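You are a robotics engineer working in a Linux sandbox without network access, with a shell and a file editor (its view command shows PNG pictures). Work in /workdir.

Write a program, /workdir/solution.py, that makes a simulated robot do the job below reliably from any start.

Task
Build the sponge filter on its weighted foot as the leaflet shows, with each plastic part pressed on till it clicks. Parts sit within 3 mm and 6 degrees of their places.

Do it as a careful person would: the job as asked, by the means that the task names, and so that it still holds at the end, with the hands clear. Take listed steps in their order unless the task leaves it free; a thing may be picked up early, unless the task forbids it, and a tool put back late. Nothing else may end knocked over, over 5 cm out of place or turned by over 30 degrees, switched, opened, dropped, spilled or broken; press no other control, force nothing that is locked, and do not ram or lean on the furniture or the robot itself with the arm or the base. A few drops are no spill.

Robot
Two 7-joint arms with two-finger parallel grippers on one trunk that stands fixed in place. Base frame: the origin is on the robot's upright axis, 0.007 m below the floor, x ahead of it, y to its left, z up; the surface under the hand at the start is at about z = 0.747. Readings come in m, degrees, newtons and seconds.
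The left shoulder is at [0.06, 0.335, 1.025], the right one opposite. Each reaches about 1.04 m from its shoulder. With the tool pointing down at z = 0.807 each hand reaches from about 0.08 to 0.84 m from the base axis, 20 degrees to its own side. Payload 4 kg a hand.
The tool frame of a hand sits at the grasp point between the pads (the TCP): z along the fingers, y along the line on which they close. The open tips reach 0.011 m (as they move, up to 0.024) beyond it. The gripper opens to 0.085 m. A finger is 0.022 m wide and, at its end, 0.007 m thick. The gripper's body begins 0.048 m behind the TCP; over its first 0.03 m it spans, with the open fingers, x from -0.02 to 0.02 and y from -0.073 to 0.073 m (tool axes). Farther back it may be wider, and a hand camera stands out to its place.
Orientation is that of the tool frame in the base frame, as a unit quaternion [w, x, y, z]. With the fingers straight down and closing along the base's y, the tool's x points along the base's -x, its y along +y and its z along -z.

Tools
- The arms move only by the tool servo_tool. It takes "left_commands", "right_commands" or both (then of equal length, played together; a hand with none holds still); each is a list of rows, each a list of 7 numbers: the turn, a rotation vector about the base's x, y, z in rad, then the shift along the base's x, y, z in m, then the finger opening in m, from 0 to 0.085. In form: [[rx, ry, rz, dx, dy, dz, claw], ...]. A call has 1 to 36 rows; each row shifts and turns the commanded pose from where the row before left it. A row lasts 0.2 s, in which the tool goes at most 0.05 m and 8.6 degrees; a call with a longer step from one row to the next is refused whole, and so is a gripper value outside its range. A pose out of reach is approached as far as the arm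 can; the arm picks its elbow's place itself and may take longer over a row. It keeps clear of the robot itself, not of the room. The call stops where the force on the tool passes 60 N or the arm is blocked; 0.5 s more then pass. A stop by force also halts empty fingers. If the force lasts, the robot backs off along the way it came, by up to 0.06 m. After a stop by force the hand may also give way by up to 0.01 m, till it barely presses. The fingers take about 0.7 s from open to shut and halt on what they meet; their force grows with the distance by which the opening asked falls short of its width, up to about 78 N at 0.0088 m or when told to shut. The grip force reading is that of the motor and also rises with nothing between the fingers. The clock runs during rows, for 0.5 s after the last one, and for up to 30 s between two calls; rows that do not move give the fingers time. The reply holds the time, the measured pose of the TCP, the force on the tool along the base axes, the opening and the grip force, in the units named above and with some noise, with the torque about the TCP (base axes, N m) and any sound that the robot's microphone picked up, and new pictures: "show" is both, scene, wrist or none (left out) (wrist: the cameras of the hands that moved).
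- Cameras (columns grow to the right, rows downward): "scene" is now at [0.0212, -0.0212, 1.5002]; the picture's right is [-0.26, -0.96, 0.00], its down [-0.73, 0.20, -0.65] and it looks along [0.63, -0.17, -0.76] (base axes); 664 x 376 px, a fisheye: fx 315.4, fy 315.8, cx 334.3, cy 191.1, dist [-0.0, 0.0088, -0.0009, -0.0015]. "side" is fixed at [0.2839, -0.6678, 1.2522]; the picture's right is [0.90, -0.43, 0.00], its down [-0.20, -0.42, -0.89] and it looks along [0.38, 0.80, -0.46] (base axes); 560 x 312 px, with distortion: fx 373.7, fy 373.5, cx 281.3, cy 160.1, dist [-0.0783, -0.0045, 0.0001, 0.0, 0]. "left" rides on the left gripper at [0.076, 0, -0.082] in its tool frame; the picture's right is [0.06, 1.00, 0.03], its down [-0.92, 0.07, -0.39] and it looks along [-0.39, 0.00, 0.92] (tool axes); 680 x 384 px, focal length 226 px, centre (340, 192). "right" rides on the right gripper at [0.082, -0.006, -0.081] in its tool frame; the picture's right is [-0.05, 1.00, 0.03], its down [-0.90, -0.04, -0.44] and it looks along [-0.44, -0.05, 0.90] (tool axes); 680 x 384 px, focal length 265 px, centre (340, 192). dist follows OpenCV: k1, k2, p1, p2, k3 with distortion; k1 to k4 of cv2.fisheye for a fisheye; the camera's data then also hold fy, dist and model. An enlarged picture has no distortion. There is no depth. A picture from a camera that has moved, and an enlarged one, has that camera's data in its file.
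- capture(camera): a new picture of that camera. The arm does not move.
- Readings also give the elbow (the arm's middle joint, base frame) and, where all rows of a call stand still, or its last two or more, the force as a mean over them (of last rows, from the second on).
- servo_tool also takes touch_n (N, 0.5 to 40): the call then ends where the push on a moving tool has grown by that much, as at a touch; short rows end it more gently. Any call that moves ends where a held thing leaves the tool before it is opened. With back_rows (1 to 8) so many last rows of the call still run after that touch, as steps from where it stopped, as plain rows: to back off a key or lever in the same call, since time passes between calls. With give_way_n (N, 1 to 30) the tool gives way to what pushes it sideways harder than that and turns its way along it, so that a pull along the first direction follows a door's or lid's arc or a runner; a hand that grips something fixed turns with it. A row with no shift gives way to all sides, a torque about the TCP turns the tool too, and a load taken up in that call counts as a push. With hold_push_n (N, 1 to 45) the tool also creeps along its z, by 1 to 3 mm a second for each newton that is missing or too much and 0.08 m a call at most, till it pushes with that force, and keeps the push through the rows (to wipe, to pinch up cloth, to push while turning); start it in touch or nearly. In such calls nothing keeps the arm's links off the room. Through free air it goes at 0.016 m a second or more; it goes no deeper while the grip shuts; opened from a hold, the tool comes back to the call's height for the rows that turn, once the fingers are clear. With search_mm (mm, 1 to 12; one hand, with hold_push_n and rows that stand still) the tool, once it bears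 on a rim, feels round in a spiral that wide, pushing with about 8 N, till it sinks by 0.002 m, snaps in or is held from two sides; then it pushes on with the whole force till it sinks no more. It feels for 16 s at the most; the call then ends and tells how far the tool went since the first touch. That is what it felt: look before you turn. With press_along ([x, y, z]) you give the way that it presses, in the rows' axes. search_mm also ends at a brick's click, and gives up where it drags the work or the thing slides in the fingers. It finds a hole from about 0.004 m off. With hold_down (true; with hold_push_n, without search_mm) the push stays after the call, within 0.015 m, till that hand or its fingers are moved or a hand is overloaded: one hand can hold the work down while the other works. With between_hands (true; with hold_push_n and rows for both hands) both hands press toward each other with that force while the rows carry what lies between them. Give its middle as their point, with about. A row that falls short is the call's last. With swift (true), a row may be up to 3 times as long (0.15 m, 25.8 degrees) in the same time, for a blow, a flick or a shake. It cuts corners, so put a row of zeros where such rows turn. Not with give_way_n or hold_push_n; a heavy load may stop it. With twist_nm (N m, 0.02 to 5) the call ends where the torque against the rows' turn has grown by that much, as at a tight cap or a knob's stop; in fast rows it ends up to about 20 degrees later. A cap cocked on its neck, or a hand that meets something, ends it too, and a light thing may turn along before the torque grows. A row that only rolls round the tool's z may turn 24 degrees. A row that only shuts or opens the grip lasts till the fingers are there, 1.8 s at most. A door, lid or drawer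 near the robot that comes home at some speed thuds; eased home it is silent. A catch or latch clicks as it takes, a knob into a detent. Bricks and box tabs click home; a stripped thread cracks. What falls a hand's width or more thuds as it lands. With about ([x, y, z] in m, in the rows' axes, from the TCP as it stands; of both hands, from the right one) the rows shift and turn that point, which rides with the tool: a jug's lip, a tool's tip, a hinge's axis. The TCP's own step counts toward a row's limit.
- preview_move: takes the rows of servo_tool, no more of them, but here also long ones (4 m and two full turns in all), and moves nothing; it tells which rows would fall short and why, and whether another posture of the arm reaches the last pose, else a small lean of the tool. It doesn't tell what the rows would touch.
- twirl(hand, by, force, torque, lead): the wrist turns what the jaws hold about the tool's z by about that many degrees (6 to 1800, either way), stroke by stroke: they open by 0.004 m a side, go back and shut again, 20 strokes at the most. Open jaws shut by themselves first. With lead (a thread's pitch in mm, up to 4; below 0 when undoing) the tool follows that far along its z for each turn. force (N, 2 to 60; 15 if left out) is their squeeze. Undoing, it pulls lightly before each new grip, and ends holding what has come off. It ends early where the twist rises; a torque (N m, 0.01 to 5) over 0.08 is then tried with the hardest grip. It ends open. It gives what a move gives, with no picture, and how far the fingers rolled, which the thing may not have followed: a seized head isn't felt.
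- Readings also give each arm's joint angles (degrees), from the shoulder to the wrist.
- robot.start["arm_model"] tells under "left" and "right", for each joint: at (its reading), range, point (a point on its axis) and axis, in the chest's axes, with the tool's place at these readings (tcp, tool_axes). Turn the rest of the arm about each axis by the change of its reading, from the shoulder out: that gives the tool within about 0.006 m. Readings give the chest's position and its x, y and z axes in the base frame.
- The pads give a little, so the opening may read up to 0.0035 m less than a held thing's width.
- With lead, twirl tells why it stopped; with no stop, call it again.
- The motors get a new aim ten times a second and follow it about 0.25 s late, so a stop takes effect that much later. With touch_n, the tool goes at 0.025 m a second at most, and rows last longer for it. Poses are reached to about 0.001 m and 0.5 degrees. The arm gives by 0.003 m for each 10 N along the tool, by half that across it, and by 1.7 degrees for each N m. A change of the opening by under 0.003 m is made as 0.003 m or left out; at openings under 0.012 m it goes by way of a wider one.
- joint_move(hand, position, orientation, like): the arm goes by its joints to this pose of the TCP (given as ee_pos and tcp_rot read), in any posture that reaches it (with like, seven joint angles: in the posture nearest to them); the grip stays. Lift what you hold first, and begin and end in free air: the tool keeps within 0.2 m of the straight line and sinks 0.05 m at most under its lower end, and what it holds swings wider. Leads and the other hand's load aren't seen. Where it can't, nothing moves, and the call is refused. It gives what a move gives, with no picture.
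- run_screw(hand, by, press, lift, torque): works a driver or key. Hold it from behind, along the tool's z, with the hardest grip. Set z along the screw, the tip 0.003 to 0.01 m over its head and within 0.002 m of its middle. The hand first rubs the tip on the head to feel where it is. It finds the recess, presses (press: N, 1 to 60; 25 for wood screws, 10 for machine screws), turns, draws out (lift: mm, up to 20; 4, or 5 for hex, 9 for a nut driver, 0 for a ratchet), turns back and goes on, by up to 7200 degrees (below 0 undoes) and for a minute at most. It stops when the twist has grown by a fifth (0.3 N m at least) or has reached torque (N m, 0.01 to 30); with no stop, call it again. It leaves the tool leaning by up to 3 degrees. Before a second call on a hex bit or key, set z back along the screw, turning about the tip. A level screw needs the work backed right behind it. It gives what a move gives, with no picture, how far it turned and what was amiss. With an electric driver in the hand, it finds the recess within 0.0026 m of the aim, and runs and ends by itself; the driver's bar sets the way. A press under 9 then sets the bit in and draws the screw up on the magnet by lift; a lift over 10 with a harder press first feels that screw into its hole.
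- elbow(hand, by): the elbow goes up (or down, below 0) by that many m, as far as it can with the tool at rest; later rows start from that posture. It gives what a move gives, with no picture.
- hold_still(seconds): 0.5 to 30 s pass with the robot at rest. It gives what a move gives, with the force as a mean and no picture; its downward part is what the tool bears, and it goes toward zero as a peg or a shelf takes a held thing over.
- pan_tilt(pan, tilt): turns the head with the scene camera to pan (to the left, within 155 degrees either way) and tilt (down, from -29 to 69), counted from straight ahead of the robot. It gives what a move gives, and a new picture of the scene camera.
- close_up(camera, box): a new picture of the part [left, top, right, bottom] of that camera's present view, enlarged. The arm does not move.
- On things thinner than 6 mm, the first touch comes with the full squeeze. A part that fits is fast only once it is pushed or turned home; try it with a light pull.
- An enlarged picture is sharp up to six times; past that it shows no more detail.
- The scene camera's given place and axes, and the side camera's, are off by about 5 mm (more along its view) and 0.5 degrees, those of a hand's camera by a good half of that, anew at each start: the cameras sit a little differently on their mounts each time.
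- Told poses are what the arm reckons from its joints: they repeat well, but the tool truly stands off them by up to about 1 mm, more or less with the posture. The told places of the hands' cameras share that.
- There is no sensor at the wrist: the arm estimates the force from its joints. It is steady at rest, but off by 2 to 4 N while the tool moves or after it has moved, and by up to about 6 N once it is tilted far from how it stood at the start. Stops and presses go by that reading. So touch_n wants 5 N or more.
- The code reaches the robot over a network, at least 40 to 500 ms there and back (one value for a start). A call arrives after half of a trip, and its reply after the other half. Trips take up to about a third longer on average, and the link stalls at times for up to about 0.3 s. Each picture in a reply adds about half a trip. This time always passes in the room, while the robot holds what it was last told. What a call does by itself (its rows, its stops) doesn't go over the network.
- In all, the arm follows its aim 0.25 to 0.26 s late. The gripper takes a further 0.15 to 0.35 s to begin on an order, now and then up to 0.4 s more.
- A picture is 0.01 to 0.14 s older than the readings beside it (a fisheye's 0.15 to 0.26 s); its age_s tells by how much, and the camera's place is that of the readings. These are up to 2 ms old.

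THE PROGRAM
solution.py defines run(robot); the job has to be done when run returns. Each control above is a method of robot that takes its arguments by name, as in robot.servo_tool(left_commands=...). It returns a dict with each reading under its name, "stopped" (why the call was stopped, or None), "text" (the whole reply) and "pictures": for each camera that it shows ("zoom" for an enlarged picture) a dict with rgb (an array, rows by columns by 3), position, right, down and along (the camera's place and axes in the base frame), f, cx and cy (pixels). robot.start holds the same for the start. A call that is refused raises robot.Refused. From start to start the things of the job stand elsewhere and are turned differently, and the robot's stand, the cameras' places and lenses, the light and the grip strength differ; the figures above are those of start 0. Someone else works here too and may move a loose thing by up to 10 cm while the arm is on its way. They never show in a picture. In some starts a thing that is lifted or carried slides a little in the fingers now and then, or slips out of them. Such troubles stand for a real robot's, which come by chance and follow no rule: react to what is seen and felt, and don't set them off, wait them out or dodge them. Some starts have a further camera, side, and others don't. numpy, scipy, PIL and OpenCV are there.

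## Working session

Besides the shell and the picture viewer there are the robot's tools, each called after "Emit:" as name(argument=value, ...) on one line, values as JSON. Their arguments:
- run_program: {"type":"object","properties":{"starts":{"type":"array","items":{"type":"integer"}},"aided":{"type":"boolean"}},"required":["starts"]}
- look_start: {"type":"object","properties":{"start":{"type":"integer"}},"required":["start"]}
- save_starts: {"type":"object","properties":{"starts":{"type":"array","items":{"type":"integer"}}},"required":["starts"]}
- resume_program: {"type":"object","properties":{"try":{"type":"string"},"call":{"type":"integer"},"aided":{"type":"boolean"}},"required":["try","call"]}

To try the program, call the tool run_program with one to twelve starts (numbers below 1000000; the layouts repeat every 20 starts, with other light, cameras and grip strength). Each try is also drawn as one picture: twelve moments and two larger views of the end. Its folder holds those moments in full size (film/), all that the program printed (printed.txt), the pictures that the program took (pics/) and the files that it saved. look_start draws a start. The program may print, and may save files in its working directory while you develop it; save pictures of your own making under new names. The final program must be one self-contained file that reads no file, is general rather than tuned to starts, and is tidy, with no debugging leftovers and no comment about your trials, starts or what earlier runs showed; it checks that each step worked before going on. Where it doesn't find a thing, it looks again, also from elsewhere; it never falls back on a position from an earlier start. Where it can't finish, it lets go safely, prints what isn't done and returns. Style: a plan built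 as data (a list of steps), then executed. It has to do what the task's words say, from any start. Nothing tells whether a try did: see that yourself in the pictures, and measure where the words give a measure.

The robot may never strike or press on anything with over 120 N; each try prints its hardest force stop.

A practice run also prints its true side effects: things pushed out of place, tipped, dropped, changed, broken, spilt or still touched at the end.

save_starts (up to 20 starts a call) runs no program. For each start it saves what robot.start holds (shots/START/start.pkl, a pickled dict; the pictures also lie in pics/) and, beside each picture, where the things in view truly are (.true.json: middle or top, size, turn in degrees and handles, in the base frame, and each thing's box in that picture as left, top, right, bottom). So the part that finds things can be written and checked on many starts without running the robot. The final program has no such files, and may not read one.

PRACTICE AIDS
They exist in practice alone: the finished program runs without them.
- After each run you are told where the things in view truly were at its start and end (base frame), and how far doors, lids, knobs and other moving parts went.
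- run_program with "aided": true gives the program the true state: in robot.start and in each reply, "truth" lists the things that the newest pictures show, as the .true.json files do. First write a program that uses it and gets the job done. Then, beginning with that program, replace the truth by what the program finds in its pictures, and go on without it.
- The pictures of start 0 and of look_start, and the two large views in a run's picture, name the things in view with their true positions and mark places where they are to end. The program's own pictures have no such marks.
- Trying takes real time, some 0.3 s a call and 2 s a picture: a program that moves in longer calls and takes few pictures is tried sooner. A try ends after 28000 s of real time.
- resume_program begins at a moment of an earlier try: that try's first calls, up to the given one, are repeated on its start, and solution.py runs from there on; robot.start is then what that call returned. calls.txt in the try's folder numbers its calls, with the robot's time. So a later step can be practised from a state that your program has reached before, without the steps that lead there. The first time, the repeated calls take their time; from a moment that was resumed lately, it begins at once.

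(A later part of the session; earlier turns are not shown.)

```bash
cd /workdir && cat dev/src/80_surveying.py dev/src/70_grasping.py
```

```text
# ---------------------------------------------------------------- looking round

HEAD_TILT = 47
HEAD_TILES = (0.17, 0.65), (-0.25, 0.21), (-0.72, -0.21)


def shift_in(picture, shape, pose, slack, colour=None):
    """By how much, across the line of sight, the picture shows the shape off this pose."""
    middle, pixel = pose @ shape.middle, max(shape.reach / 90, 0.4 * MM)
    ray = unit(middle - picture.camera.p)
    aside = unit(np.cross(ray, picture.camera.y))
    offsets = offsets_within((slack, slack), pixel) @ [aside, np.cross(ray, aside)]
    return search(shape, [replace(picture, doubt=0)], middle, [pose.R], offsets, colour, pixel)[0][1].p - pose.p


class Surveyor:
    """Keeps the scene up to date with the cameras of the head and of the hands."""

    def __init__(self, link, scene, hands):
        self.link, self.scene, self.hands = link, scene, hands
        self.head_correction = Pose()

    def begin(self):
        """Find the leaflet, the foot and the table's height. Tells the order of the rings."""
        scene = self.scene
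        if not scene.foot:
            for hand in self.hands:
                hand.calibrate()
            self.link.call("pan_tilt", pan=0, tilt=HEAD_TILT)
            self.locate_leaflet()
            sighting = self.locate(FOOT)
            scene.foot = Pose(p=scene.measured[FOOT].p)
            scene.level = scene.foot.p[2]
            scene.forget(FOOT)
            if sighting.eye[0] < WORK_AREA[0][0]:
                seen = sighting.middle_when(FOOT, scene.foot.R, scene.level)
                self.head_correction = Pose(p=scene.foot @ FOOT.shape.middle - seen)
        picture = self.locate_leaflet()
        return read_ring_order(picture, scene.leaflet)

    def head_view(self):
        for hand in self.hands:
            hand.park()
        return View(self.link, "scene", self.head_correction, self.scene.bare, screens=self.hands[0].screens(), doubt=0.7 * MM)

    def views_ahead(self):
        yield self.head_view()
        for hand in self.hands:
            hand.travel(Pose(pointing(-15 * hand.outward, 80), (0.6, 0.25 * hand.outward, 1.0)))
            yield hand.view(MM)

    def locate_leaflet(self):
        """Find the leaflet and give a close-up of it."""
        scene = self.scene
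        places = grid(spaced(0.6, 1.05, 0.008), spaced(-0.45, 0.45, 0.008), [scene.level])
        for view in self.views_ahead():
            pose = find_leaflet(view.close_up(grid((0.7, 1.1), (-0.55, 0.55), (scene.level, scene.level + 0.2))), places)
            if pose:
                picture = view.around(pose @ LEAFLET.middle, 0.28)
                scene.leaflet = fitted_leaflet(picture, pose)
                return picture
        raise Setback("the leaflet is not to be seen")

    def overviews(self, wanted):
        """Sightings of the wanted thing: from the head, which notes all else too, then from one place after another."""
        scene, view = self.scene, self.head_view()
        table = TableMap([view.close_up(grid((0.4, 0.7, 1.0), tile, [scene.level])) for tile in HEAD_TILES], scene.level)
        if scene.foot:
            scene.follow_filter(table.chart)
        yield scene.take_in(table)[wanted]
        for point in grid((0.6, 0.8, 0.45), (-0.2, 0.2, 0, -0.45, 0.45), [scene.level]):
            hand = self.hand_for(point)
            with suppress(Setback):
                hand.look_at(point, heading_of(point - hand.arm.shoulder), 60, distance=0.32)
                table = TableMap([hand.view(MM).whole.behind(*scene.screens())], scene.level)
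                yield table.sightings(wanted)[:1]

    def hand_for(self, point):
        return min(self.hands, key=lambda hand: np.linalg.norm(point - hand.arm.shoulder))

    def locate(self, thing):
        """Find the thing, and measure it and what stands near it. Gives the sighting that led to it."""
        scene, tried = self.scene, []
        for sightings in self.overviews(thing):
            for sighting in sightings[:3]:
                if sighting.score > 0.35 and sum(np.linalg.norm(sighting.pose.p - place) < 0.03 for place in tried) < 2:
                    tried.append(sighting.pose.p)
                    if self.measure(thing, sighting):
                        for other in scene.neighbours(thing, 0.06):
                            if other not in scene.measured and scene.foot:
                                self.measure(other, scene.sighted[other][0])
                        return sighting
        raise Setback(f"the {thing.name} is not to be found")

    def measure(self, thing, sighting):
        """Look at a sighted thing from two sides. Tells whether it is there."""
        scene, point = self.scene, sighting.pose @ thing.shape.middle
        scene.sighted[thing] = [sighting]
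        hand, wholes, close_ups = self.hand_for(point), [], []
        try:
            for swing in (35, -35):
                hand.look_at(point, heading_of(point - hand.arm.shoulder) + swing * hand.outward, 55,
                             unlike=wholes[0].camera.p if wholes else None)
                view = hand.view(1.5 * MM)
                wholes.append(view.whole.behind(*scene.screens()))
                close_ups.append(view.around(point, thing.shape.reach + 0.025).behind(*scene.screens()))
        except Setback:
            return False
        if not scene.measure(thing, close_ups):
            return False
        for other in scene.neighbours(thing, 0.12) if scene.foot else ():
            middle = scene.sighted[other][0].pose @ other.shape.middle
            if other not in scene.measured and all(angle_between(middle - p.camera.p, p.camera.z) < 50 for p in wholes):
                scene.measure(other, wholes)
        return True

    def look_again(self, hand, part, pose):
        """The pose of a part that the hand is about to take, as its camera now sees it."""
        picture = hand.view(0.7 * MM).around(pose @ part.shape.middle, part.shape.reach + 0.012)
        picture = picture.behind(*self.scene.screens(without=part))
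        guesses = pose, pose.shifted(shift_in(picture, part.shape, pose, 8 * MM, part.colour))
        sure, pose = best_fit(part, guesses, [picture], shift=3 * MM, swing=1)
        if sure < 0.3:
            raise Setback(f"the {part.name} is no longer where it was")
        return pose


class Watcher:
    """A free hand that looks on at a step from across the heading of the working hand, and keeps off that hand's way."""

    def __init__(self, scene, hand, step, across=None, way=()):
        self.scene, self.hand, self.step, self.way = scene, hand, step, way
        self.heading = -hand.outward * WORKING_HEADING if across is None else across - hand.outward * 115
        self.take_place()

    def take_place(self, unlike=None):
        """Go where the filter is in view, see that it stands where it did, and bring the view to agree with its place."""
        scene, shape, before = self.scene, self.scene.filter_shape(), self.scene.foot.p
        self.hand.look_at(before + self.step.mouth * Z, self.heading, 25, 0.24, unlike, 36, self.way)
        self.view = view = self.hand.view(0.7 * MM)
        if not scene.follow_filter(replace(view.whole, doubt=MM)) or np.linalg.norm(scene.foot.p - before) > 0.012:
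            raise Setback("the filter is not where it was")
        picture = replace(view.around(scene.foot @ shape.middle, shape.reach + 0.015), doubt=0.01 * MM)
        rough = scene.foot.shifted(shift_in(picture, shape, scene.foot, 0.01))
        view.correction = view.correction.shifted(scene.foot.p - refine([Fit(shape, rough, MM, 0.01)], [picture])[0].pose.p)

    def pictures(self, points):
        """Close-ups of these points and of the filter's top, from here and from a second place."""
        points = np.vstack([points, self.scene.top + grid((-0.03, 0.03), (-0.03, 0.03), (-0.035, 0))])
        picture = replace(self.view.close_up(points), screens=self.hand.screens())
        self.take_place(unlike=picture.camera.p)
        return [picture, self.view.close_up(points)]

    def part_near(self, guesses, pictures, **doubts):
        """The pose of the part near one of the guesses, fitted together with the filter's top; None if it isn't there."""
        scene, socket, part = self.scene, self.scene.socket, self.step.part
        in_view = [picture.behind(*scene.screens()) for picture in pictures]
        sure, pose = best_fit(part, guesses, in_view, **doubts)
        if sure < (0.3 if colour_share(part, pose, in_view) > 0.25 else 0.48):
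            return None
        rest = [(scene.filter_shape(without=socket), scene.foot)] if socket is not FOOT else []
        top, fit = refine([Fit(socket.shape, scene.foot @ scene.built[socket], 0.1 * MM, np.array([0.3, 0.3, 5])),
                           Fit(part.shape, pose, **doubts)], [picture.behind(*rest) for picture in pictures], 1.2 * MM)
        return fit.pose.shifted(scene.top - top.pose @ (socket.shape.height * Z))

    def measure_load(self):
        """See how the part sits in the working hand, in such a way that its place against the filter comes out true."""
        hand, part = self.hand.other, self.step.part
        shape, tool, held = part.shape, hand.pose, hand.pose @ hand.load.pose
        middle = held @ shape.middle
        points = middle + 1.4 * (held @ shape.corners - middle)
        others, own = self.pictures(points), hand.view(2 * MM).close_up(points)
        in_view = [picture.behind(*self.scene.screens()) for picture in (own, *others)]
        turns = [turn(tool.y, angle) @ held.R for angle in spaced(-30, 30, np.degrees(1.2 * MM / shape.reach))]
        offsets = offsets_within((0.012, 0.004, 0.012), 0.6 * MM) @ tool.R.T
        hits = [hit for drop in (0, 0.018) for hit in search(shape, in_view, middle - drop * Z, turns, offsets, part.colour, 0.6 * MM)]
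        guesses = best_poses(hits, 3)
        own = replace(own.shifted(-shift_in(own, shape, guesses[0], 3 * MM, part.colour)), doubt=MM)
        pose = self.part_near(guesses, [own, *others], shift=5 * MM, swing=np.array([0.5, 10, 0.5]), axes=tool.R)
        if pose is None:
            hand.check_load()
            raise Setback(f"the {part.name} sits badly in the fingers")
        hand.load.pose = tool.inverse @ pose

    def inspect(self):
        """The pose of the part on the foot; None if it isn't on the filter."""
        scene, step, part, shape = self.scene, self.step, self.step.part, self.step.part.shape
        self.take_place()
        span = np.vstack([circle(shape.radius + 0.005, z, 8) for z in (step.seat - 0.01, step.mouth + shape.height)])
        pictures = self.pictures(scene.foot @ span)
        in_view = [picture.behind(*scene.screens()) for picture in pictures]
        offsets = offsets_within((0.003, 0.003, 0.007), 0.5 * MM)
        hits = [search(shape, in_view, scene.foot @ shape.middle + height * Z, part.turns(*UPRIGHT), offsets, part.colour, 0.6 * MM)[0]
                for height in spaced(step.seat, step.mouth, 0.012)]
        pose = self.part_near(best_poses(hits, 3), pictures, swing=10)
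        return pose and scene.foot.inverse @ pose
# ---------------------------------------------------------------- choosing a grasp

MOUNTING_SLANTS = 30, 45, 55, 65, 75, 83, 90, 100
ANY_SLANTS = range(-180, 180, 15)
GRIP_DEPTHS = 2, 3, 4, 5, 6, 7, 8, 10, 12, 15, 18
WORKING_HEADING = 50


@dataclass
class Grasp:
    """The hand takes the part from its pose to its goal; hold is the tool's pose in the part's frame."""

    cost: float
    hand: Hand
    part: Thing
    pose: Pose
    hold: Pose
    width: float
    opening: float
    goal: Pose

    @property
    def tool(self):
        return self.pose @ self.hold


def holds(pinch, slants):
    """Turns of the tool in the part's frame, each with places for the TCP and how poorly the pads bear there."""
    heights, depths = grid(np.arange(pinch.low - 4, pinch.high + 7, 2.0), GRIP_DEPTHS).T[..., None]
    along = np.linspace(pinch.low, pinch.high, 60) - heights
    for slant in slants:
        inward = depths + along * np.cos(np.radians(slant))
        bearing = (abs(along * np.sin(np.radians(slant))) < 10.5) & (inward > 1.5) & (inward < 36)
        length, depth = bearing.mean(1) * (pinch.high - pinch.low), (inward * bearing).sum(1) / bearing.sum(1).clip(1)
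        costs = 8 * (1 - length / 18).clip(0) ** 2 + 10 * (1 - depth / 12).clip(0) ** 2
        for azimuth in pinch.azimuths:
            R = pinch.frame.R @ pointing(azimuth, slant)
            places = pinch.frame @ (heights * MM * Z) + (depths * MM - finger_reach(pinch.width * MM)) * R[:, 2]
            yield R, places[length > 4], costs[length > 4]


def crowding(relief, rest_of_relief, width, opening, R, places):
    """How cramped a hand, turned by R, is at each place as it closes from the opening to the width (both in mm).

    The rest of the relief is what is left of it without the part. Where the hand would touch, the cost is infinite.
    """
    fingers, body, closed = (shape.skin @ R.T for shape in (*gripper(opening)[:2], gripper(width)[0]))
    costs = np.full(len(places), np.inf)
    tight = relief.clearance(fingers, places, 2)
    free = tight > 0.7 * MM
    if free.any():
        easy, bulk = relief.clearance(fingers, places[free], 5), relief.clearance(body, places[free], 8)
        closing = rest_of_relief.clearance(closed, places[free], 2)
        costs[free] = np.where((bulk > 3 * MM) & (closing > 0.4 * MM), 2 * (easy < 0) + (1 - bulk / 0.02).clip(0)
                               + (1 - np.minimum(tight[free], closing) / (3 * MM)).clip(0), np.inf)
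    return costs


def alike_poses(part, pose):
    """The poses in which the part looks the same; a round part is spun so that its -x is its upper side."""
    poses = [pose, pose @ part.end_for_end] if part.reversible else [pose]
    if not part.round:
        return poses
    return [Pose(turn(Z, heading_of(pose.z)) @ turn(Y, angle_between(Z, pose.z)), pose.p) for pose in poses]


def forward_of(tool):
    """The level direction in which a hand with its camera on top faces."""
    return unit(level_part(tool.x + tool.z))


def plan_grasp(scene, hands, part, poses, slants, goals_from, rise, tried):
    """The best grasp that takes the part from one of these poses to one of its goals, entered from this far above; or None.

    Grasps like those that were tried on it before count as worse.
    """
    relief, rest_of_relief = scene.relief(), scene.relief(without=part)
    picks = []
    for hand, pose, pinch in itertools.product(hands, poses, part.pinches):
        for R, places, costs in holds(pinch, slants):
            tool = pose @ Pose(R, places.mean(0))
            if tool.z[2] > -0.15 or abs(tool.y[2]) > 0.55:
                continue
            strain = 0.5 * hand.arm.strain(tool, tool.shifted(0.07 * Z)) + 15 * tool.y[2] ** 2
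            strain += sum(grasp.part is part and grasp.hand is hand and turn_between(grasp.tool, tool) < 35 for grasp in tried) ** 2
            for spare, extra in ((14, 0), (8, 1)) if strain < np.inf else ():
                gaps = round(pinch.width), round(pinch.width) + spare
                total = costs + strain + extra + crowding(relief, rest_of_relief, *gaps, tool.R, pose @ places)
                if total.min() < np.inf:
                    picks.append((total.min(), hand, pose, pinch, gaps, R, places[total < np.inf], total[total < np.inf]))
    grasps = []
    for least, hand, pose, pinch, gaps, R, places, costs in sorted(picks, key=first):
        if any(grasp.cost < least + 0.5 for grasp in grasps):
            break
        for goal in goals_from(pose):
            tool = goal @ Pose(R, places.mean(0))
            aside = heading_of(forward_of(tool)) + hand.outward * WORKING_HEADING
            if abs(aside) < 100 and abs(tool.y[2]) < 0.55:
                strain = (0.5 * hand.arm.strain(tool, tool.shifted(rise * Z)) + (aside / 30) ** 2 + 2 * tool.z[2] ** 2
                          + (turn_between(pose, goal) / 150) ** 2)
                if strain < np.inf:
                    total = costs + strain + crowding(rest_of_relief, rest_of_relief, *gaps, tool.R, goal @ places)
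                    grasp = Grasp(total.min(), hand, part, pose, Pose(R, places[total.argmin()]),
                                  pinch.width * MM, gaps[1] * MM, goal)
                    if grasp.cost + hand.arm.strain(grasp.tool, grasp.tool.shifted(0.07 * Z), goal @ grasp.hold) < np.inf:
                        grasps.append(grasp)
    return min(grasps, key=attrgetter("cost"), default=None)
```

```bash
cd /workdir && cat dev/src/90_building.py
```

```text
# ---------------------------------------------------------------- building

ATTEMPTS = 6
TURN_OVERS = 3
HOVER = 4 * MM
ENTRY = 5 * MM
HOME_WITHIN = 2.5 * MM
GENTLE_FORCE, CLICK_FORCE = 10, 50


class Builder:
    def __init__(self, robot):
        self.link, self.scene = Link(robot), Scene()
        self.hands = left, right = [Hand(self.link, self.scene, side) for side in ("left", "right")]
        left.other, right.other = right, left
        self.surveyor = Surveyor(self.link, self.scene, self.hands)
        self.tried, self.turn_overs = [], 0

    def persist(self, action):
        """Do the action; after a setback, free the hands and try it anew."""
        for attempts_left in reversed(range(ATTEMPTS)):
            try:
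                return action()
            except Setback as setback:
                print(f"Setback: {setback}.")
                self.free_hands()
                if not attempts_left:
                    raise

    def free_hands(self):
        for hand in self.hands:
            with suppress(Setback):
                if hand.load:
                    hand.glide(hand.raised(hand.pose))
                    self.set_down(hand, hand.load.source)
            with suppress(Setback):
                if hand.load:
                    hand.feel_down_to(hand.pose.shifted((self.scene.level - hand.pose.p[2]) * Z))
                    self.let_go(hand)
                hand.glide(hand.raised(hand.pose))

    def withdraw(self):
        for hand in self.hands * 2:
            with suppress(Setback):
                hand.park()

    def perform(self, step):
        """Put the step's part on, and see and hear that it is home. Tells whether it is.

        If it sits home and yet won't click, and the part under it could be on by its wrong end, it is taken off
        again, so that the step before can be done anew.
        """
        scene, part, clicks, onlooker = self.scene, step.part, None, None

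        def attempt():
            nonlocal clicks, onlooker
            pose = onlooker and Watcher(scene, onlooker, step).inspect()
            if pose is None:
                onlooker = None
                grasp = self.turn_over(step) if part is scene.socket else self.fetch(step)
                clicks, onlooker = self.link.clicks, grasp.hand.other
                pose = self.mount(step, grasp)
            for pushes_left in reversed(range(3)):
                if pose is None:
                    raise Setback(f"the {part.name} is not on the filter")
                scene.measured[part], seated = scene.foot @ pose, pose.p[2] < step.seat + HOME_WITHIN
                if seated and (self.link.clicks > clicks or not step.clicks):
                    scene.add(step, pose)
                    return True
                if pushes_left:
                    pose = self.push(step, pose)
            if not (seated and scene.socket.reversible and self.turn_overs < TURN_OVERS):
                raise Setback(f"the {part.name} does not go home")
            self.move_aside([part])
            self.turn_overs += 1
            return False

        return self.persist(attempt)

    # into the hand

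    def mounting_grasp(self, step, poses):
        seats = [self.scene.foot @ Pose(turn(Z, yaw), step.seat * Z) for yaw in range(0, 360, 10)]
        return plan_grasp(self.scene, self.hands, step.part, poses, MOUNTING_SLANTS, lambda pose: seats,
                          step.mouth - step.seat + 0.03, self.tried)

    def fetch(self, step):
        """Take the part in a grasp with which it can be put on. Where there is none, first make room."""
        scene, part = self.scene, step.part
        for _ in range(3):
            self.surveyor.locate(part)
            if grasp := self.mounting_grasp(step, alike_poses(part, scene.measured[part])):
                self.pick(grasp)
                return grasp
            self.move_aside([part, *scene.neighbours(part, 0.06)])
        raise Setback(f"there is no way to take the {part.name}")

    def move_aside(self, parts):
        """Set the first of these parts that can be taken down on a free spot."""
        scene = self.scene
        spots = scene.free_spots()
        for part in filter(scene.measured.get, parts):
            def goals_from(pose):
                tilt = angle_between(Z, pose.z)
                rests = [rest[0] for rest in part.rests] + [180] * part.reversible
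                R = pose.tilted_to(min(rests, key=lambda rest: abs(rest - tilt)))
                return [part.shape.centred(turn(Z, yaw) @ R, spot + (part.shape.rest_height(R) + MM) * Z)
                        for spot in spots for yaw in range(0, 360, 30)]

            poses = alike_poses(part, scene.measured[part])
            if grasp := plan_grasp(scene, self.hands, part, poses, ANY_SLANTS, goals_from, 0.06, self.tried):
                self.pick(grasp)
                grasp.hand.load.source = grasp.goal
                return self.set_down(grasp.hand, grasp.goal)
        raise Setback(f"there is no room to take the {parts[0].name}")

    def take_hold(self, grasp):
        hand, part, tool = grasp.hand, grasp.part, grasp.tool
        self.tried.append(grasp)
        hand.grip(grasp.opening)
        rise = hand.raised(tool).p - tool.p
        hand.travel(tool.shifted(rise))
        pose = self.surveyor.look_again(hand, part, grasp.pose)
        hand.glide((pose @ grasp.hold).shifted(rise))
        if not hand.feel_down_to(pose @ grasp.hold):
            raise Setback(f"something is in the way to the {part.name}")
        pose = self.surveyor.look_again(hand, part, pose)
        if not hand.is_at(pose @ grasp.hold, 6 * MM):
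            raise Setback(f"the {part.name} is not between the fingers")
        hand.glide(Pose(hand.pose.R, pose @ grasp.hold.p))
        hand.grip(grasp.width - part.squeeze)
        hand.load = Load(part, grasp.hold.inverse, grasp.width, grasp.opening, hand.pose @ grasp.hold.inverse)

    def pick(self, grasp):
        hand = grasp.hand
        hand.other.park()
        self.take_hold(grasp)
        self.scene.forget(grasp.part)
        hand.glide(hand.raised(hand.pose))
        hand.check_load()

    def turn_over(self, step):
        """Pull the step's part off the filter, which the other hand holds down, to put it on by its other end."""
        scene, part = self.scene, step.part
        Watcher(scene, self.surveyor.hand_for(scene.foot.p), step)
        grasp = self.mounting_grasp(step, [scene.foot @ scene.built[part] @ part.end_for_end])
        if grasp is None:
            raise Setback(f"there is no way to turn the {part.name} over")
        hand, holder = grasp.hand, grasp.hand.other
        hand.park()
        point = self.steady(holder, scene.fast[-2], heading_of(-grasp.tool.z))
        try:
            self.take_hold(grasp)
            holder.press(point, 6 * MM, CLICK_FORCE, meanwhile=hand.pull_off)
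            if hand.load:
                scene.remove_socket()
        finally:
            self.let_go(holder, 0.08)
        if not hand.load:
            raise Setback(f"the {part.name} does not come off")
        return grasp

    def steady(self, hand, part, heading):
        """Take a part of the filter by the top of its side, from about this heading. Gives the point between the pads."""
        pinch, pose = part.pinches[0], self.scene.foot @ self.scene.built[part]
        point, gap = pose @ ((pinch.high - 6) * MM * Z), pinch.width + 20
        turns = [pointing(heading + swing, 70) for swing in range(-50, 51, 10)]
        _, tool = self.easiest_stance([hand], turns, gap, point, 0.012 * Z)
        hand.grip(gap * MM)
        hand.travel(hand.raised(tool))
        if not hand.feel_down_to(tool):
            raise Setback(f"something is in the way to the {part.name}")
        hand.grip(0)
        hand.load = Load(part, tool.inverse @ pose, pinch.width * MM, gap * MM, pose)
        return point

    def set_down(self, hand, pose):
        tool = pose @ hand.load.pose.inverse
        hand.travel(hand.raised(tool))
        hand.feel_down_to(tool)
        self.scene.measured[hand.load.part] = hand.pose @ hand.load.pose
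        self.let_go(hand)

    def let_go(self, hand, back=0.045):
        """Open the fingers and draw them back from the part, then up."""
        opening, hand.load = hand.load.opening, None
        hand.grip(opening)
        hand.glide(hand.pose.shifted(0.005 * Z - back * hand.pose.z))
        hand.glide(hand.raised(hand.pose))

    # from the hand onto the filter

    def approach(self, step, hand, tool):
        """Bring the hand into free air over this pose at the filter. Gives the other hand as its watcher."""
        way = [tool.shifted(height * Z) @ hand.points() for height in (step.seat - step.mouth, 0, 0.05)]
        hand.travel(hand.raised(tool))
        return Watcher(self.scene, hand.other, step, heading_of(forward_of(tool)), way)

    def mount(self, step, grasp):
        """Put the held part on and press it home. Gives its pose on the foot as it is then seen."""
        hand, scene = grasp.hand, self.scene
        for attempts_left in reversed(range(4)):
            try:
                watcher = self.enter(step, hand, grasp.goal.R)
                break
            except Setback:
                if not (hand.load and attempts_left):
                    raise
                hand.glide(hand.raised(hand.pose))
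        end = (hand.pose @ hand.load.pose).p
        depth = end[2] - scene.foot.p[2] - step.seat
        if step.clicks:
            hand.press(end, depth + 3 * MM, CLICK_FORCE, clench=True)
        else:
            hand.press(end, depth - 0.5 * MM, GENTLE_FORCE)
        scene.measured[step.part] = hand.pose @ hand.load.pose
        self.let_go(hand)
        return watcher.inspect()

    def enter(self, step, hand, R):
        """Bring the part, turned by R, in line with the filter and start it on. Gives the watcher."""
        scene = self.scene

        def over():
            return Pose(R, scene.foot.p + (step.mouth + HOVER) * Z) @ hand.load.pose.inverse

        watcher = self.approach(step, hand, over())
        watcher.measure_load()
        home = over().shifted((step.seat - step.mouth) * Z)
        skin = gripper(round(hand.load.width / MM))[2].skin
        if scene.relief().clearance(skin @ home.R.T, home.p, 0)[0] < 0 or hand.arm.strain(home) == np.inf:
            raise Setback(f"the {step.part.name} has slid too far in the fingers")
        hand.glide(over().shifted(5 * MM * Z))
        for _ in range(4):
            hand.glide(over())
            watcher.measure_load()
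            if hand.is_at(over(), 1.5 * MM):
                break
        else:
            raise Setback(f"the {step.part.name} does not come in line with the filter")
        hand.glide(over())
        clicks = self.link.clicks
        sunk = hand.press((hand.pose @ hand.load.pose).p, HOVER + ENTRY, GENTLE_FORCE)
        if sunk < HOVER + ENTRY / 2 and self.link.clicks == clicks:
            raise Setback(f"the {step.part.name} catches on the rim")
        return watcher

    def easiest_stance(self, hands, turns, gap, point, contact):
        """The hand and the tool's pose that bring this contact on the tool to the point with the least strain."""
        relief, body = self.scene.relief(), gripper(gap)[1].skin
        tools = [Pose(R, point - R @ contact) for R in turns]
        stances = [(hand.arm.strain(tool, tool.shifted(0.04 * Z)), hand, tool) for hand in hands for tool in tools
                   if relief.clearance(body @ tool.R.T, tool.p, 8)[0] > 6 * MM]
        strain, hand, tool = min(stances, key=first, default=(np.inf, None, None))
        if strain == np.inf:
            raise Setback("there is no room for the hand at the filter")
        return hand, tool

    def push(self, step, pose):
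        """Push the part down from above, a ring on both sides of the core. Gives its pose as it is then seen."""
        top = self.scene.foot @ pose @ (step.part.shape.height * Z)
        gap, slant, inset = (32, 60, 0) if step.part in RINGS else (0, 90, 0.015)
        contact = np.array([-0.011, 0, finger_reach(gap * MM) - inset])
        turns = [pointing(heading, slant) for heading in range(-90, 91, 10)]
        hand, tool = self.easiest_stance(self.hands, turns, gap, top + HOVER * Z, contact)
        hand.grip(gap * MM)
        watcher = self.approach(step, hand, tool)
        hand.travel(hand.raised(tool))
        hand.feel_down_to(tool)
        hand.press(top, HOVER + pose.p[2] - step.seat + 5 * MM, CLICK_FORCE if step.clicks else GENTLE_FORCE)
        hand.glide(hand.raised(hand.pose))
        return watcher.inspect()


def run(robot):
    builder, plan, done = Builder(robot), build_plan(RINGS), 0
    try:
        plan = build_plan(builder.persist(builder.surveyor.begin))
        while done < len(plan):
            name = plan[done].part.name
            if builder.perform(plan[done]):
                print(f"The {name} is home.")
                done += 1
            else:
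                print(f"The {name} does not click; the part under it is turned over.")
                done -= 1
        print("The sponge filter is built.")
    except Setback as setback:
        print(f"Stopped, as {setback}. Not done: {', '.join(step.part.name for step in plan[done:])}.")
    builder.withdraw()
```

```bash
cd /workdir && cat dev/src/30_things.py dev/src/50_scene.py
```

```text
# ---------------------------------------------------------------- the things of the job and the plan

@dataclass
class Pinch:
    """A hold for the pads: across this width, anywhere from low to high on the frame's z (all in mm)."""

    width: float
    low: float
    high: float
    azimuths: range = range(0, 360, 15)
    frame: Pose = Pose()


def by_the_ends(length):
    return Pinch(length, -4, 4, range(0, 360, 180), Pose(np.c_[-Y, Z, -X], Z * length * MM / 2))


@dataclass(eq=False)
class Thing:
    """Rests are the (tilt, spin) in which it can lie on a level; leans are those that an edge or a fall may add.

    Squeeze is by how much the opening asked falls short of its width when it is carried.
    """

    name: str
    shape: Shape
    colour: object
    rests: tuple
    leans: tuple = ()
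    pinches: tuple = ()
    squeeze: float = 5 * MM
    round: bool = True
    reversible: bool = False
    soft: bool = False

    def turns(self, tilt, spin, step=12):
        if self.round:
            step /= max(np.sin(np.radians(tilt)), 1e-3)
        circuit = 180 if self.reversible and tilt % 90 == 0 else 360
        return [turn(Z, yaw) @ turn(Y, tilt) @ turn(Z, spin) for yaw in np.arange(0, circuit, step)]

    @property
    def end_for_end(self):
        return Pose().turned(turn(X, 180), self.shape.middle)


def ring(name, height, colour, **traits):
    shape = Shape(Round([(28.5, 0), (28.5, height)], [(13, 0), (13, height)]))
    return Thing(name, shape, colour, (UPRIGHT, LYING), ((15, 0),), (Pinch(57, 1, height - 1), by_the_ends(height)),
                 reversible=True, **traits)


UPRIGHT, LYING, UPSIDE_DOWN = (0, 0), (90, 0), (180, 0)
DARK = colour_within((-3, -0.7), (-0.14, 0.14), (-0.1, 0.22))
GREEN = colour_within((-2, -0.2), (-1.3, -0.25), (-0.9, -0.1))

FOOT = Thing("weighted foot", Shape(Round([(42, 0), (45, 3), (45, 11), (40, 16), (7, 16), (7, 27), (6, 28)])),
             colour_within((-3, -0.35), (-0.14, 0.1), (-0.02, 0.22)), (UPRIGHT,))
CORE = Thing("slotted core", Shape(Round([(10.8, 0), (10.8, 99.2), (10, 100)], [(8, 0), (8, 100)])),
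             GREEN, (UPRIGHT, LYING), pinches=(Pinch(21.6, 45, 98),))
CERAMIC = ring("ceramic ring", 20, colour_within((-0.3, 0.6), (0.02, 0.13), (-0.26, -0.09)))
COARSE = ring("coarse sponge", 36, colour_within((-2, 0), (-1.5, -0.4), (0.5, 1.2)), squeeze=2.3 * MM, soft=True)
FINE = ring("fine sponge", 28, DARK, squeeze=2.3 * MM, soft=True)
STONE = Thing("air stone", Shape(Round([(5, 0), (6, 1), (6, 29), (5, 30)])),
              colour_within((-1.2, 0.4), (-0.7, -0.28), (0.16, 0.44)), (UPRIGHT, LYING), ((72, 0),),
              (Pinch(12, 8, 29), by_the_ends(30)), reversible=True)
CAP = Thing("sponge cap",
            Shape(Round([(23, 0), (23, 4), (15, 4), (15, 29), (12, 32), (7.5, 32), (7.5, 41), (6.5, 42)], [(5.5, 42)])),
            GREEN, (UPRIGHT, (108, 0)), ((15, 0), (88, 0), (128, 0), UPSIDE_DOWN), (Pinch(30, 6, 29),),
            squeeze=4 * MM, soft=True)
TUBE = Thing("lift tube", Shape(Round([(10, 0), (10, 56)], [(8.5, 0), (8.5, 56)])),
             colour_within((-0.8, 0.4), (-0.55, -0.17), (-0.4, -0.06)), (LYING, UPRIGHT), ((76, 0),),
             (Pinch(20, 8, 54), by_the_ends(56)), reversible=True)
SPOUT = Thing("outlet spout",
              Shape(Round([(13.5, 0), (13.5, 29.4), (11, 32), (4, 32), (4, 39), (3, 40)], [(11.5, 0)]),
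                    Round([(7.75, 5), (7.75, 28.1)], [(5.75, 28.1)], Pose(turn(Y, 90), 20 * MM * Z))),
              DARK, ((90, 79), (90, -79), UPRIGHT),
              ((110, 80), (110, -80), (130, 75), (130, -75), (70, 80), (70, -80), (90, 180), (40, 0), (150, 0)),
              (Pinch(41.6, 14, 26, range(90, 360, 180), Pose(p=7.3 * MM * X)), Pinch(27, 1, 28), by_the_ends(40)),
              round=False)
INLET = Thing("air inlet", Shape(Round([(8, 0), (8, 13), (4, 15), (2.2, 15), (2.2, 20), (2.8, 20), (1.9, 26)], [(5.2, 0)])),
              colour_within((-2, 0.3), (0.55, 2), (-0.5, 0.3)), (LYING, UPRIGHT), ((70, 0), (115, 0)),
              (Pinch(16, 1, 13), by_the_ends(26)))
RINGS = CERAMIC, COARSE, FINE
PARTS = FOOT, COARSE, FINE, CERAMIC, CORE, CAP, SPOUT, TUBE, STONE, INLET

BOARD_HEIGHT = 9 * MM
BOARDS = tuple(Thing("board", Shape(Block((-80, -105, 0), (80, 105, 9)), grain=3 * MM),
                     colour_within((-1, -0.15), (0.13, 0.33), (-0.55, -0.1)), (UPRIGHT,), round=False, reversible=True)
               for _ in range(2))
PEGS = Shape(*(Round([(6.5, 9), (6.5, 17)], pose=Pose(p=(x, 0.073, 0))) for x in (-0.04, 0.04)))

LEAFLET = Shape(Block((-210, 0, 0), (210, 3, 300)), grain=5 * MM)
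LEAFLET_LEAN = 28
PANELS = np.array([(x, 0, z) for z in (225, 138, 51) for x in (-150, -50, 50, 150)]) * MM
RING_PANELS = 3, 4, 5


@dataclass
class Step:
    """A part goes on from above: its lower end meets the filter at the mouth and is home at the seat.

    Both are heights over the foot's underside.
    """

    part: Thing
    mouth: float
    seat: float
    clicks: bool


def build_plan(rings):
    """The leaflet's steps, with the rings in this order."""
    ring_seats = 16 * MM + np.cumsum([0] + [part.shape.height for part in rings])
    return [
        Step(CORE, 28 * MM, 16 * MM, clicks=True),
        *(Step(part, 116 * MM, seat, clicks=False) for part, seat in zip(rings, ring_seats)),
        Step(STONE, 116 * MM, 98 * MM, clicks=False),
        Step(CAP, 128 * MM, 101 * MM, clicks=True),
        Step(TUBE, 143 * MM, 133 * MM, clicks=True),
        Step(SPOUT, 189 * MM, 179 * MM, clicks=True),
        Step(INLET, 219 * MM, 211 * MM, clicks=True),
    ]
# ---------------------------------------------------------------- what is known of the table

ROUGH_TABLE_HEIGHT = 0.74


class Setback(Exception):
    """Something did not go as meant, and has to be taken up anew from what is seen."""


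class Relief:
    """The heights of what stands on the table, on a grid of 1 mm. Rough points are given a wide berth."""

    CORNER, ROWS, COLUMNS = np.array([0.2, -1.0, 0]), 1000, 2000

    def __init__(self, level, exact, rough):
        berth = cv2.dilate(self.layer(level, rough + 6 * MM * Z), np.ones((21, 21), np.uint8))
        heights = np.maximum(self.layer(level, exact), berth)
        self.widened = cache(lambda margin: grown(heights, margin) if margin < 10 else
                             cv2.dilate(heights, np.ones((2 * margin + 1,) * 2, np.uint8)))

    def cells(self, points):
        return np.int32(np.round(points[:, :2] / MM) @ (self.COLUMNS, 1))

    def layer(self, level, points):
        heights = np.full(self.ROWS * self.COLUMNS, level, np.float32)
        np.maximum.at(heights, self.cells(points - self.CORNER).clip(0, len(heights) - 1), np.float32(points[:, 2]))
        return heights.reshape(self.ROWS, self.COLUMNS)

    def clearance(self, points, places, margin):
        """For the points moved to each of the places, their least height over all within the margin (mm) of them."""
        places = np.atleast_2d(places)
        under = self.widened(margin).take(self.cells(places - self.CORNER)[:, None] + self.cells(points), mode="clip")
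        return (np.float32(points[:, 2]) - under).min(1) + places[:, 2]


class Scene:
    """Built are the parts of the filter so far, with their poses on the foot; fast are those that clicked."""

    def __init__(self):
        self.level = ROUGH_TABLE_HEIGHT
        self.bare = grid(spaced(0.4, 0.8, 0.02), spaced(-0.4, 0.4, 0.02), [self.level])
        self.clutter = np.empty((0, 3))
        self.foot = self.leaflet = None
        self.built, self.fast = {FOOT: Pose()}, [FOOT]
        self.sighted, self.measured, self.pegs = {}, {}, {}

    @property
    def socket(self):
        return self.fast[-1]

    @property
    def top(self):
        return self.foot @ self.built[self.socket] @ (self.socket.shape.height * Z)

    def filter_shape(self, without=None):
        pieces = [(part.shape, pose) for part, pose in self.built.items() if part is not without]
        return Shape(*(piece for shape, pose in pieces for piece in shape.pieces_at(pose)))

    def screens(self, without=None):
        return [(shape, pose) for shape, pose in ((self.filter_shape(without), self.foot), (LEAFLET, self.leaflet)) if pose]

    def relief(self, without=None):
        exact = [(thing.shape, pose) for thing, pose in self.measured.items() if thing is not without]
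        exact += [(PEGS, pose) for poses in self.pegs.values() for pose in poses] + [(self.filter_shape(without), self.foot)]
        rough = [(thing.shape, seen[0].pose) for thing, seen in self.sighted.items()
                 if seen and thing is not without and thing not in self.measured] + [(LEAFLET, self.leaflet)]
        exact, rough = ([pose @ shape.skin for shape, pose in things if pose] for things in (exact, rough))
        return Relief(self.level, np.vstack([np.empty((0, 3)), *exact]), np.vstack([self.clutter, *rough]))

    def take_in(self, table):
        """Note anew from a map of the table where all loose things seem to be. Gives their sightings."""
        self.sighted, self.measured, self.pegs = {}, {}, {}
        for screen in self.screens():
            table.cover(*screen)
        for thing in (*PARTS, *BOARDS):
            if not (self.foot and thing in self.built):
                self.sighted[thing] = table.sightings(thing)
                for sighting in self.sighted[thing][:1]:
                    table.claim(thing, sighting.pose)
        for thing, sightings in self.sighted.items():
            for sighting in sightings[:1]:
                table.cover(thing.shape, sighting.pose)
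        self.bare, self.clutter = table.bare_points(), table.clutter()
        return self.sighted

    def measure(self, thing, pictures):
        """Find a sighted thing's pose in pictures from two places. Tells whether they show it."""
        pose = measured_pose(thing, self.sighted[thing][0], pictures, self.level)
        if pose is None:
            return False
        lowest = (pose @ thing.shape.corners)[:, 2].min()
        gap = min(lowest - self.level, lowest - self.level - BOARD_HEIGHT, key=abs)
        self.measured[thing] = pose.shifted(-gap * Z) if self.foot and gap < 3 * MM else pose
        if thing in BOARDS:
            self.pegs[thing] = find_pegs(pose, pictures)
        else:
            self.clutter = self.clutter[np.linalg.norm(level_part(self.clutter - pose.p), axis=1) > 0.07]
        return True

    def neighbours(self, thing, within):
        """The sighted things that come within this distance of the thing, the nearest first."""
        middle = self.sighted[thing][0].pose @ thing.shape.middle
        gaps = {other: np.linalg.norm(level_part(seen[0].pose @ other.shape.skin - middle), axis=1).min() - thing.shape.radius
                for other, seen in self.sighted.items() if seen and other is not thing}
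        return sorted((other for other in gaps if gaps[other] < within), key=gaps.get)

    def free_spots(self):
        """A bare spot with room round it in easy reach of each hand."""
        spots = self.bare[self.relief().clearance(np.zeros((1, 3)), self.bare, 60) > -MM]
        return [min(spots, key=lambda spot: np.hypot(spot[0] - 0.52, spot[1] - y)) for y in (-0.1, 0.1) if len(spots)]

    def forget(self, thing):
        self.sighted.pop(thing, None)
        self.measured.pop(thing, None)

    def add(self, step, pose):
        """Note that the step's part, seen at this pose on the foot, is home."""
        self.forget(step.part)
        self.built[step.part] = Pose(pose.tilted_to(0), step.seat * Z + (0 if step.clicks else level_part(pose.p)))
        if step.clicks:
            self.fast.append(step.part)

    def remove_socket(self):
        del self.built[self.fast.pop()]

    def follow_filter(self, picture):
        """Find the filter again, in case it has been moved. Tells whether the picture shows it."""
        shape, hits = self.filter_shape(), []
        for reach in (0, 0.12):
            for offset in offsets_within((reach, reach, 0), 0.04):
                middle = self.foot @ shape.middle + offset
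                if picture.shows(middle[None])[0]:
                    hits += search(shape, [picture], middle, [self.foot.R], offsets_within((0.022, 0.022, 0), MM),
                                   pixel=1.5 * MM)
            fits = [refine([Fit(shape, pose, **ON_THE_LEVEL)], [picture], 3 * MM)[0] for pose in best_poses(hits, 3)]
            best = max(fits, key=attrgetter("support"), default=None)
            if best and best.support > SURE:
                if np.linalg.norm(best.pose.p - self.foot.p) > 6 * MM:
                    self.foot = Pose(self.foot.R, best.pose.p)
                return True
        return False
```

```bash
cd /workdir && cat dev/debug.py && cat dev/fake.py && cat dev/L && ls runs | tail -14
```

```text
# ================================================================ DEBUG (dev builds only)
import pickle, time, traceback
np.set_printoptions(precision=1, suppress=True, linewidth=200)
_LOG = open("log.txt", "w"); _S = dict(n=0, T={}, t=0, link=None, depth=0)
_NAMES = {"weighted foot": "weighted filter foot"}
def log(*a): print("%6.1f" % _S["t"], *a, file=_LOG, flush=True)
def _draw(P, items, tag):
    im = (255 * np.clip(P.image * 150 / 255, 0, 1) ** .7).astype("uint8")[..., ::-1].copy()
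    for s, pose in items:
        _, px, _ = P.outline(s, pose, 7 / P.scale(pose @ s.middle))
        for u in px: cv2.circle(im, tuple(np.round(u * 16).astype(int)), 12, (255, 0, 255), -1, cv2.LINE_AA, 4)
    return im
def _save(Ps, items, tag, extra=None):
    _S["n"] += 1; name = "d%03d_%s" % (_S["n"], tag.replace(" ", "_"))
    ims = [_draw(P, items, tag) for P in Ps]
    ims = [cv2.resize(im, (round(im.shape[1] * 384 / im.shape[0]), 384), interpolation=cv2.INTER_AREA) if len(ims) > 1 else im for im in ims]
    cv2.imwrite(name + ".jpg", np.hstack(ims))
    return name
def _raw(P): return dict(image=np.float16(P.image), camera=(P.camera.R, P.camera.p), f=P.f, centre=P.centre, doubt=P.doubt)
def _err(thing, pose):
    t = _S["T"].get(_NAMES.get(thing.name, thing.name))
    if thing in BOARDS and "tube board" in _S["T"]: t = min((v for k, v in _S["T"].items() if k.endswith("board")), key=lambda v: np.linalg.norm(v["centre"] - pose.p))
    return "" if t is None else "err%s tilt %.1f/%d" % ((pose @ thing.shape.middle - t["centre"]) / MM, angle_between(Z, pose.z), t["tilt"])
def _rel(thing):
    T = _S["T"]; t = T.get(thing.name); f = T.get("weighted filter foot")
    return "" if not (t and f) else "TRUE%s %d foot%s %d" % ((np.array(t["centre"]) - f["centre"]) / MM + Z * (14 - t["size"][2] * 500), t["tilt"], f["centre"], f["tilt"])
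def _wrap(owner, name, after=None, before=None):
    f = owner[name] if isinstance(owner, dict) else getattr(owner, name)
    def g(*a, **k):
        if before: before(*a, **k)
        t = time.process_time(); r = f(*a, **k); _S["dt"] = time.process_time() - t
        if after:
            try: after(r, *a, **k)
            except Exception: log("DEBUGERR", traceback.format_exc().splitlines()[-1])
        return r
    if isinstance(owner, dict): owner[name] = g
    else: setattr(owner, name, g)
def _call(r, s, name, **k):
    _S["t"] = r.get("time", _S["t"]) or _S["t"]
    for t in r.get("truth") or []: _S["T"][t["name"]] = t
    if r.get("stopped") or r.get("heard"): log("   !", name, str(r.get("stopped"))[:60], "heard", r.get("heard"))
    if name == "joint_move":
        d = np.abs(np.array(r[k["hand"] + "_joint angles"]) - k["like"]).max()
        log("   jm", k["hand"], np.round(k["position"] * 1000), np.round(k["like"]), "OFF %d" % d if d > 8 else "")
    if name == "servo_tool" and _S.get("press"):
        h, p0 = _S["press"]; w = p0.way_to(h.pose)
        log("   pr", w[3:] / MM, np.degrees(w[:3]), h.reading("contact_force"), h.reading("finger_gap"), h.reading("gripper_force"))
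_wrap(Link, "call", _call)
_init = Setback.__init__
def _sb(s, *a):
    _init(s, *a); log("SETBACK", *a); _S["sb"] = _S.get("sb", 0) + ("refused" not in a[0]) + 3 * ("to be found" in a[0])
    if _S["sb"] > _LIMIT: raise RuntimeError("too many setbacks")
_LIMIT = 12
Setback.__init__ = _sb
def _bf(r, thing, *a, **k): _S["merit"] = r[0]; _S["pose"] = r[1]
_wrap(globals(), "best_fit", _bf)
def _mp(r, thing, sighting, pictures, level):
    n = _save(pictures, [(thing.shape, _S["pose"])], "meas " + thing.name) if r is None or pictures[0].f > 300 or thing in BOARDS else ""
    log(" measured", thing.name, "%.2f" % _S["merit"], "NONE" if r is None else _err(thing, r), "%.1fs" % _S["dt"], n[:4])
_wrap(globals(), "measured_pose", _mp)
_wrap(globals(), "find_pegs", lambda r, *a: log(" pegs", len(r)))
def _ti(r, s, table):
    n = _save([table.chart], [(t.shape, v[0].pose) for t, v in r.items() if v] + s.screens(), "map")
    log(" map", " ".join("%s:%s" % (t.name.split()[-1][:4], "/".join("%.2f" % x.score for x in v[:2])) for t, v in r.items()).replace("0.", "."), "%.1fs" % _S["dt"], n[:4])
_wrap(Scene, "take_in", _ti)
_wrap(Scene, "follow_filter", lambda r, s, P: log(" follow", r, s.foot.p / MM, "%.1fs" % _S["dt"], "" if r else _save([P], [(s.filter_shape(), s.foot)], "follow")))
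_wrap(Hand, "calibrate", lambda r, s: log(" calib", s.side, s.camera_error.p / MM, np.degrees(rotation_vector(s.camera_error.R))))
def _state(scene):
    P = lambda p: p and (p.R, p.p); key = lambda t: (*PARTS, *BOARDS).index(t)
    return dict(level=scene.level, bare=scene.bare, clutter=np.float32(scene.clutter), foot=P(scene.foot), leaflet=P(scene.leaflet), built={key(t): P(p) for t, p in scene.built.items()},
                measured={key(t): P(p) for t, p in scene.measured.items()}, sighted={key(t): P(v[0].pose) for t, v in scene.sighted.items() if v}, pegs=[P(p) for v in scene.pegs.values() for p in v])
def _pg(g, scene, hands, part, *a):
    _S["n"] += 1; pickle.dump((_state(scene), PARTS.index(part)), open("d%03d_scene.pkl" % _S["n"], "wb"))
    if g is None: return log(" GRASP none", part.name, "%.1fs" % _S["dt"], _S["n"])
    t, u = g.pose @ g.hold, g.goal @ g.hold
    log(" GRASP", part.name, g.hand.side, "cost %.1f" % g.cost, "w %.0f/%.0f" % (g.width / MM, g.opening / MM), "in tool", g.hold.inverse.p / MM, "pick tilt %.0f roll %.0f place tilt %.0f hd %.0f" % (angle_between(t.z, -Z), 90 - angle_between(t.y, Z), angle_between(u.z, -Z), heading_of(forward_of(u))), "%.1fs" % _S["dt"], _S["n"])
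_wrap(globals(), "plan_grasp", _pg)
def _keep(r, *a, **k): _S["last"] = r
_wrap(View, "close_up", _keep)
_la = Surveyor.look_again
def _look(s, hand, part, pose):
    try: return _la(s, hand, part, pose)
    finally: log(" again %.2f" % _S["merit"], (_S["pose"] @ part.shape.middle - pose @ part.shape.middle) / MM, _err(part, _S["pose"]), _save([_S["last"]], [(part.shape, _S["pose"])], "again")[:4])
Surveyor.look_again = _look
def _rf(r, *a, **k): _S["fits"] = r
_wrap(globals(), "refine", _rf)
def _paf(r, s, guesses, pictures, *a, **k):
    sc = s.scene; part = s.step.part; pose = r or _S["pose"]; w = guesses[0].way_to(pose)
    n = _save([P.behind((sc.filter_shape(), sc.foot), (part.shape, pose)) for P in pictures], [(part.shape, pose), (sc.socket.shape, sc.foot @ sc.built[sc.socket])], "at " + part.name)
    log(" held" if "axes" in k else " INSPECT", "NONE" if r is None else "", "%.2f" % _S["merit"], "sup", np.round([f.support * 100 for f in _S["fits"]]), "d", w[3:] / MM, np.degrees(w[:3]), "rel", (pose @ part.shape.middle - part.shape.middle - sc.foot.p) / MM, _rel(part), "views", *("%.0f/%.0f" % (heading_of(sc.top - P.camera.p), 90 - angle_between(P.camera.p - sc.top, Z)) for P in pictures), n[:4])
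_wrap(Watcher, "part_near", _paf)
def _p0(s, *a, **k): _S["press"] = (s, s.pose)
def _p1(r, s, point, depth, force, *a, **k): _S["press"] = None; log(" pressed %.1f of %.1f" % (r / MM, depth / MM))
_wrap(Hand, "press", _p1, _p0)
_wrap(Hand, "check_load", None, lambda s: log(" check gap %.1f of %.1f asked %.1f F %.0f" % (s.reading("finger_gap") / MM, s.load.width / MM, s.opening / MM, s.reading("gripper_force"))))
_wrap(Builder, "turn_over", None, lambda s, step: log(" TURN OVER"))
_wrap(Builder, "perform", None, lambda s, step: log("=====", step.part.name))
_wrap(Builder, "push", None, lambda s, step, pose: log(" PUSH", step.part.name))
_run = run
def run(robot):
    t = time.time()
    try: _run(robot)
    except Exception: log("CRASH", "limit" if _S.get("sb", 0) > _LIMIT else traceback.format_exc()[-900:]); print("CRASH")
    log("END real %.0f cpu %.0f" % (time.time() - t, time.process_time()))
exec(open('/workdir/dev/dv.py').read())
np.set_printoptions(precision=1)
class FakeRobot:
    class Refused(Exception): pass
    def __init__(s): s.start=pickle.load(open('/workdir/shots/0/start.pkl','rb')); s.log=[]
    def put(s,side,joints):
        t=s.arms[side].stance(np.array(joints,float))[2]
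        return {'stopped':None,side+'_joint angles':list(joints),side+'_ee_pos':t.p,side+'_tcp_rot':np.roll(Rotation.from_matrix(t.R).as_quat(),1)}
    def joint_move(s,hand,position,orientation,like): s.log.append((hand,np.round(np.array(position)*1000),np.round(like))); return s.put(hand,like)
    def servo_tool(s,**k):
        side=[h for h in('left','right') if h+'_commands' in k][0]; return {'stopped':None,side+'_finger_gap':k[side+'_commands'][-1][6]}
def fake(path=None):
    r=FakeRobot(); b=Builder(r); r.arms={h.side:h.arm for h in b.hands}; part=None
    for h in b.hands: b.link.readings.update(r.put(h.side,h.arm.posture(h.rest,0)))
    if path:
        st,k=pickle.load(open(path,'rb')); sc=b.scene; A=(*PARTS,*BOARDS); P=lambda p:p and Pose(*p); part=PARTS[k]
        sc.level,sc.bare,sc.clutter,sc.foot,sc.leaflet=st['level'],st['bare'],st['clutter'],P(st['foot']),P(st['leaflet'])
        sc.built={A[k]:P(v) for k,v in st['built'].items()}; sc.measured={A[k]:P(v) for k,v in st['measured'].items()}
        sc.sighted={A[k]:[Sighting(1,P(v),np.array([.02,0,1.5]))] for k,v in st['sighted'].items()}; sc.pegs={0:[P(v) for v in st['pegs']]}
        sc.fast=[t for t in sc.built if t not in RINGS and t is not STONE]
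    return r,b,part
#!/bin/bash
# usage: L runnumber [grep -v pattern]
for d in /workdir/runs/$1*; do echo "#### $(basename $d)"; grep -vE "${2:- jm | pr | follow True| map | pegs 2}" $d/log.txt | sed -E 's/ +/ /g; s/\[ /[/g; s/ \]/]/g; s/foot\[.*\] 0//' | cut -c1-190; done
024_start9
025_start9
026_start9
027_start9
028_start20
028_start21
028_start23
028_start24
028_start26
028_start27
028_start28
028_start30
028_start31
028_start33
```

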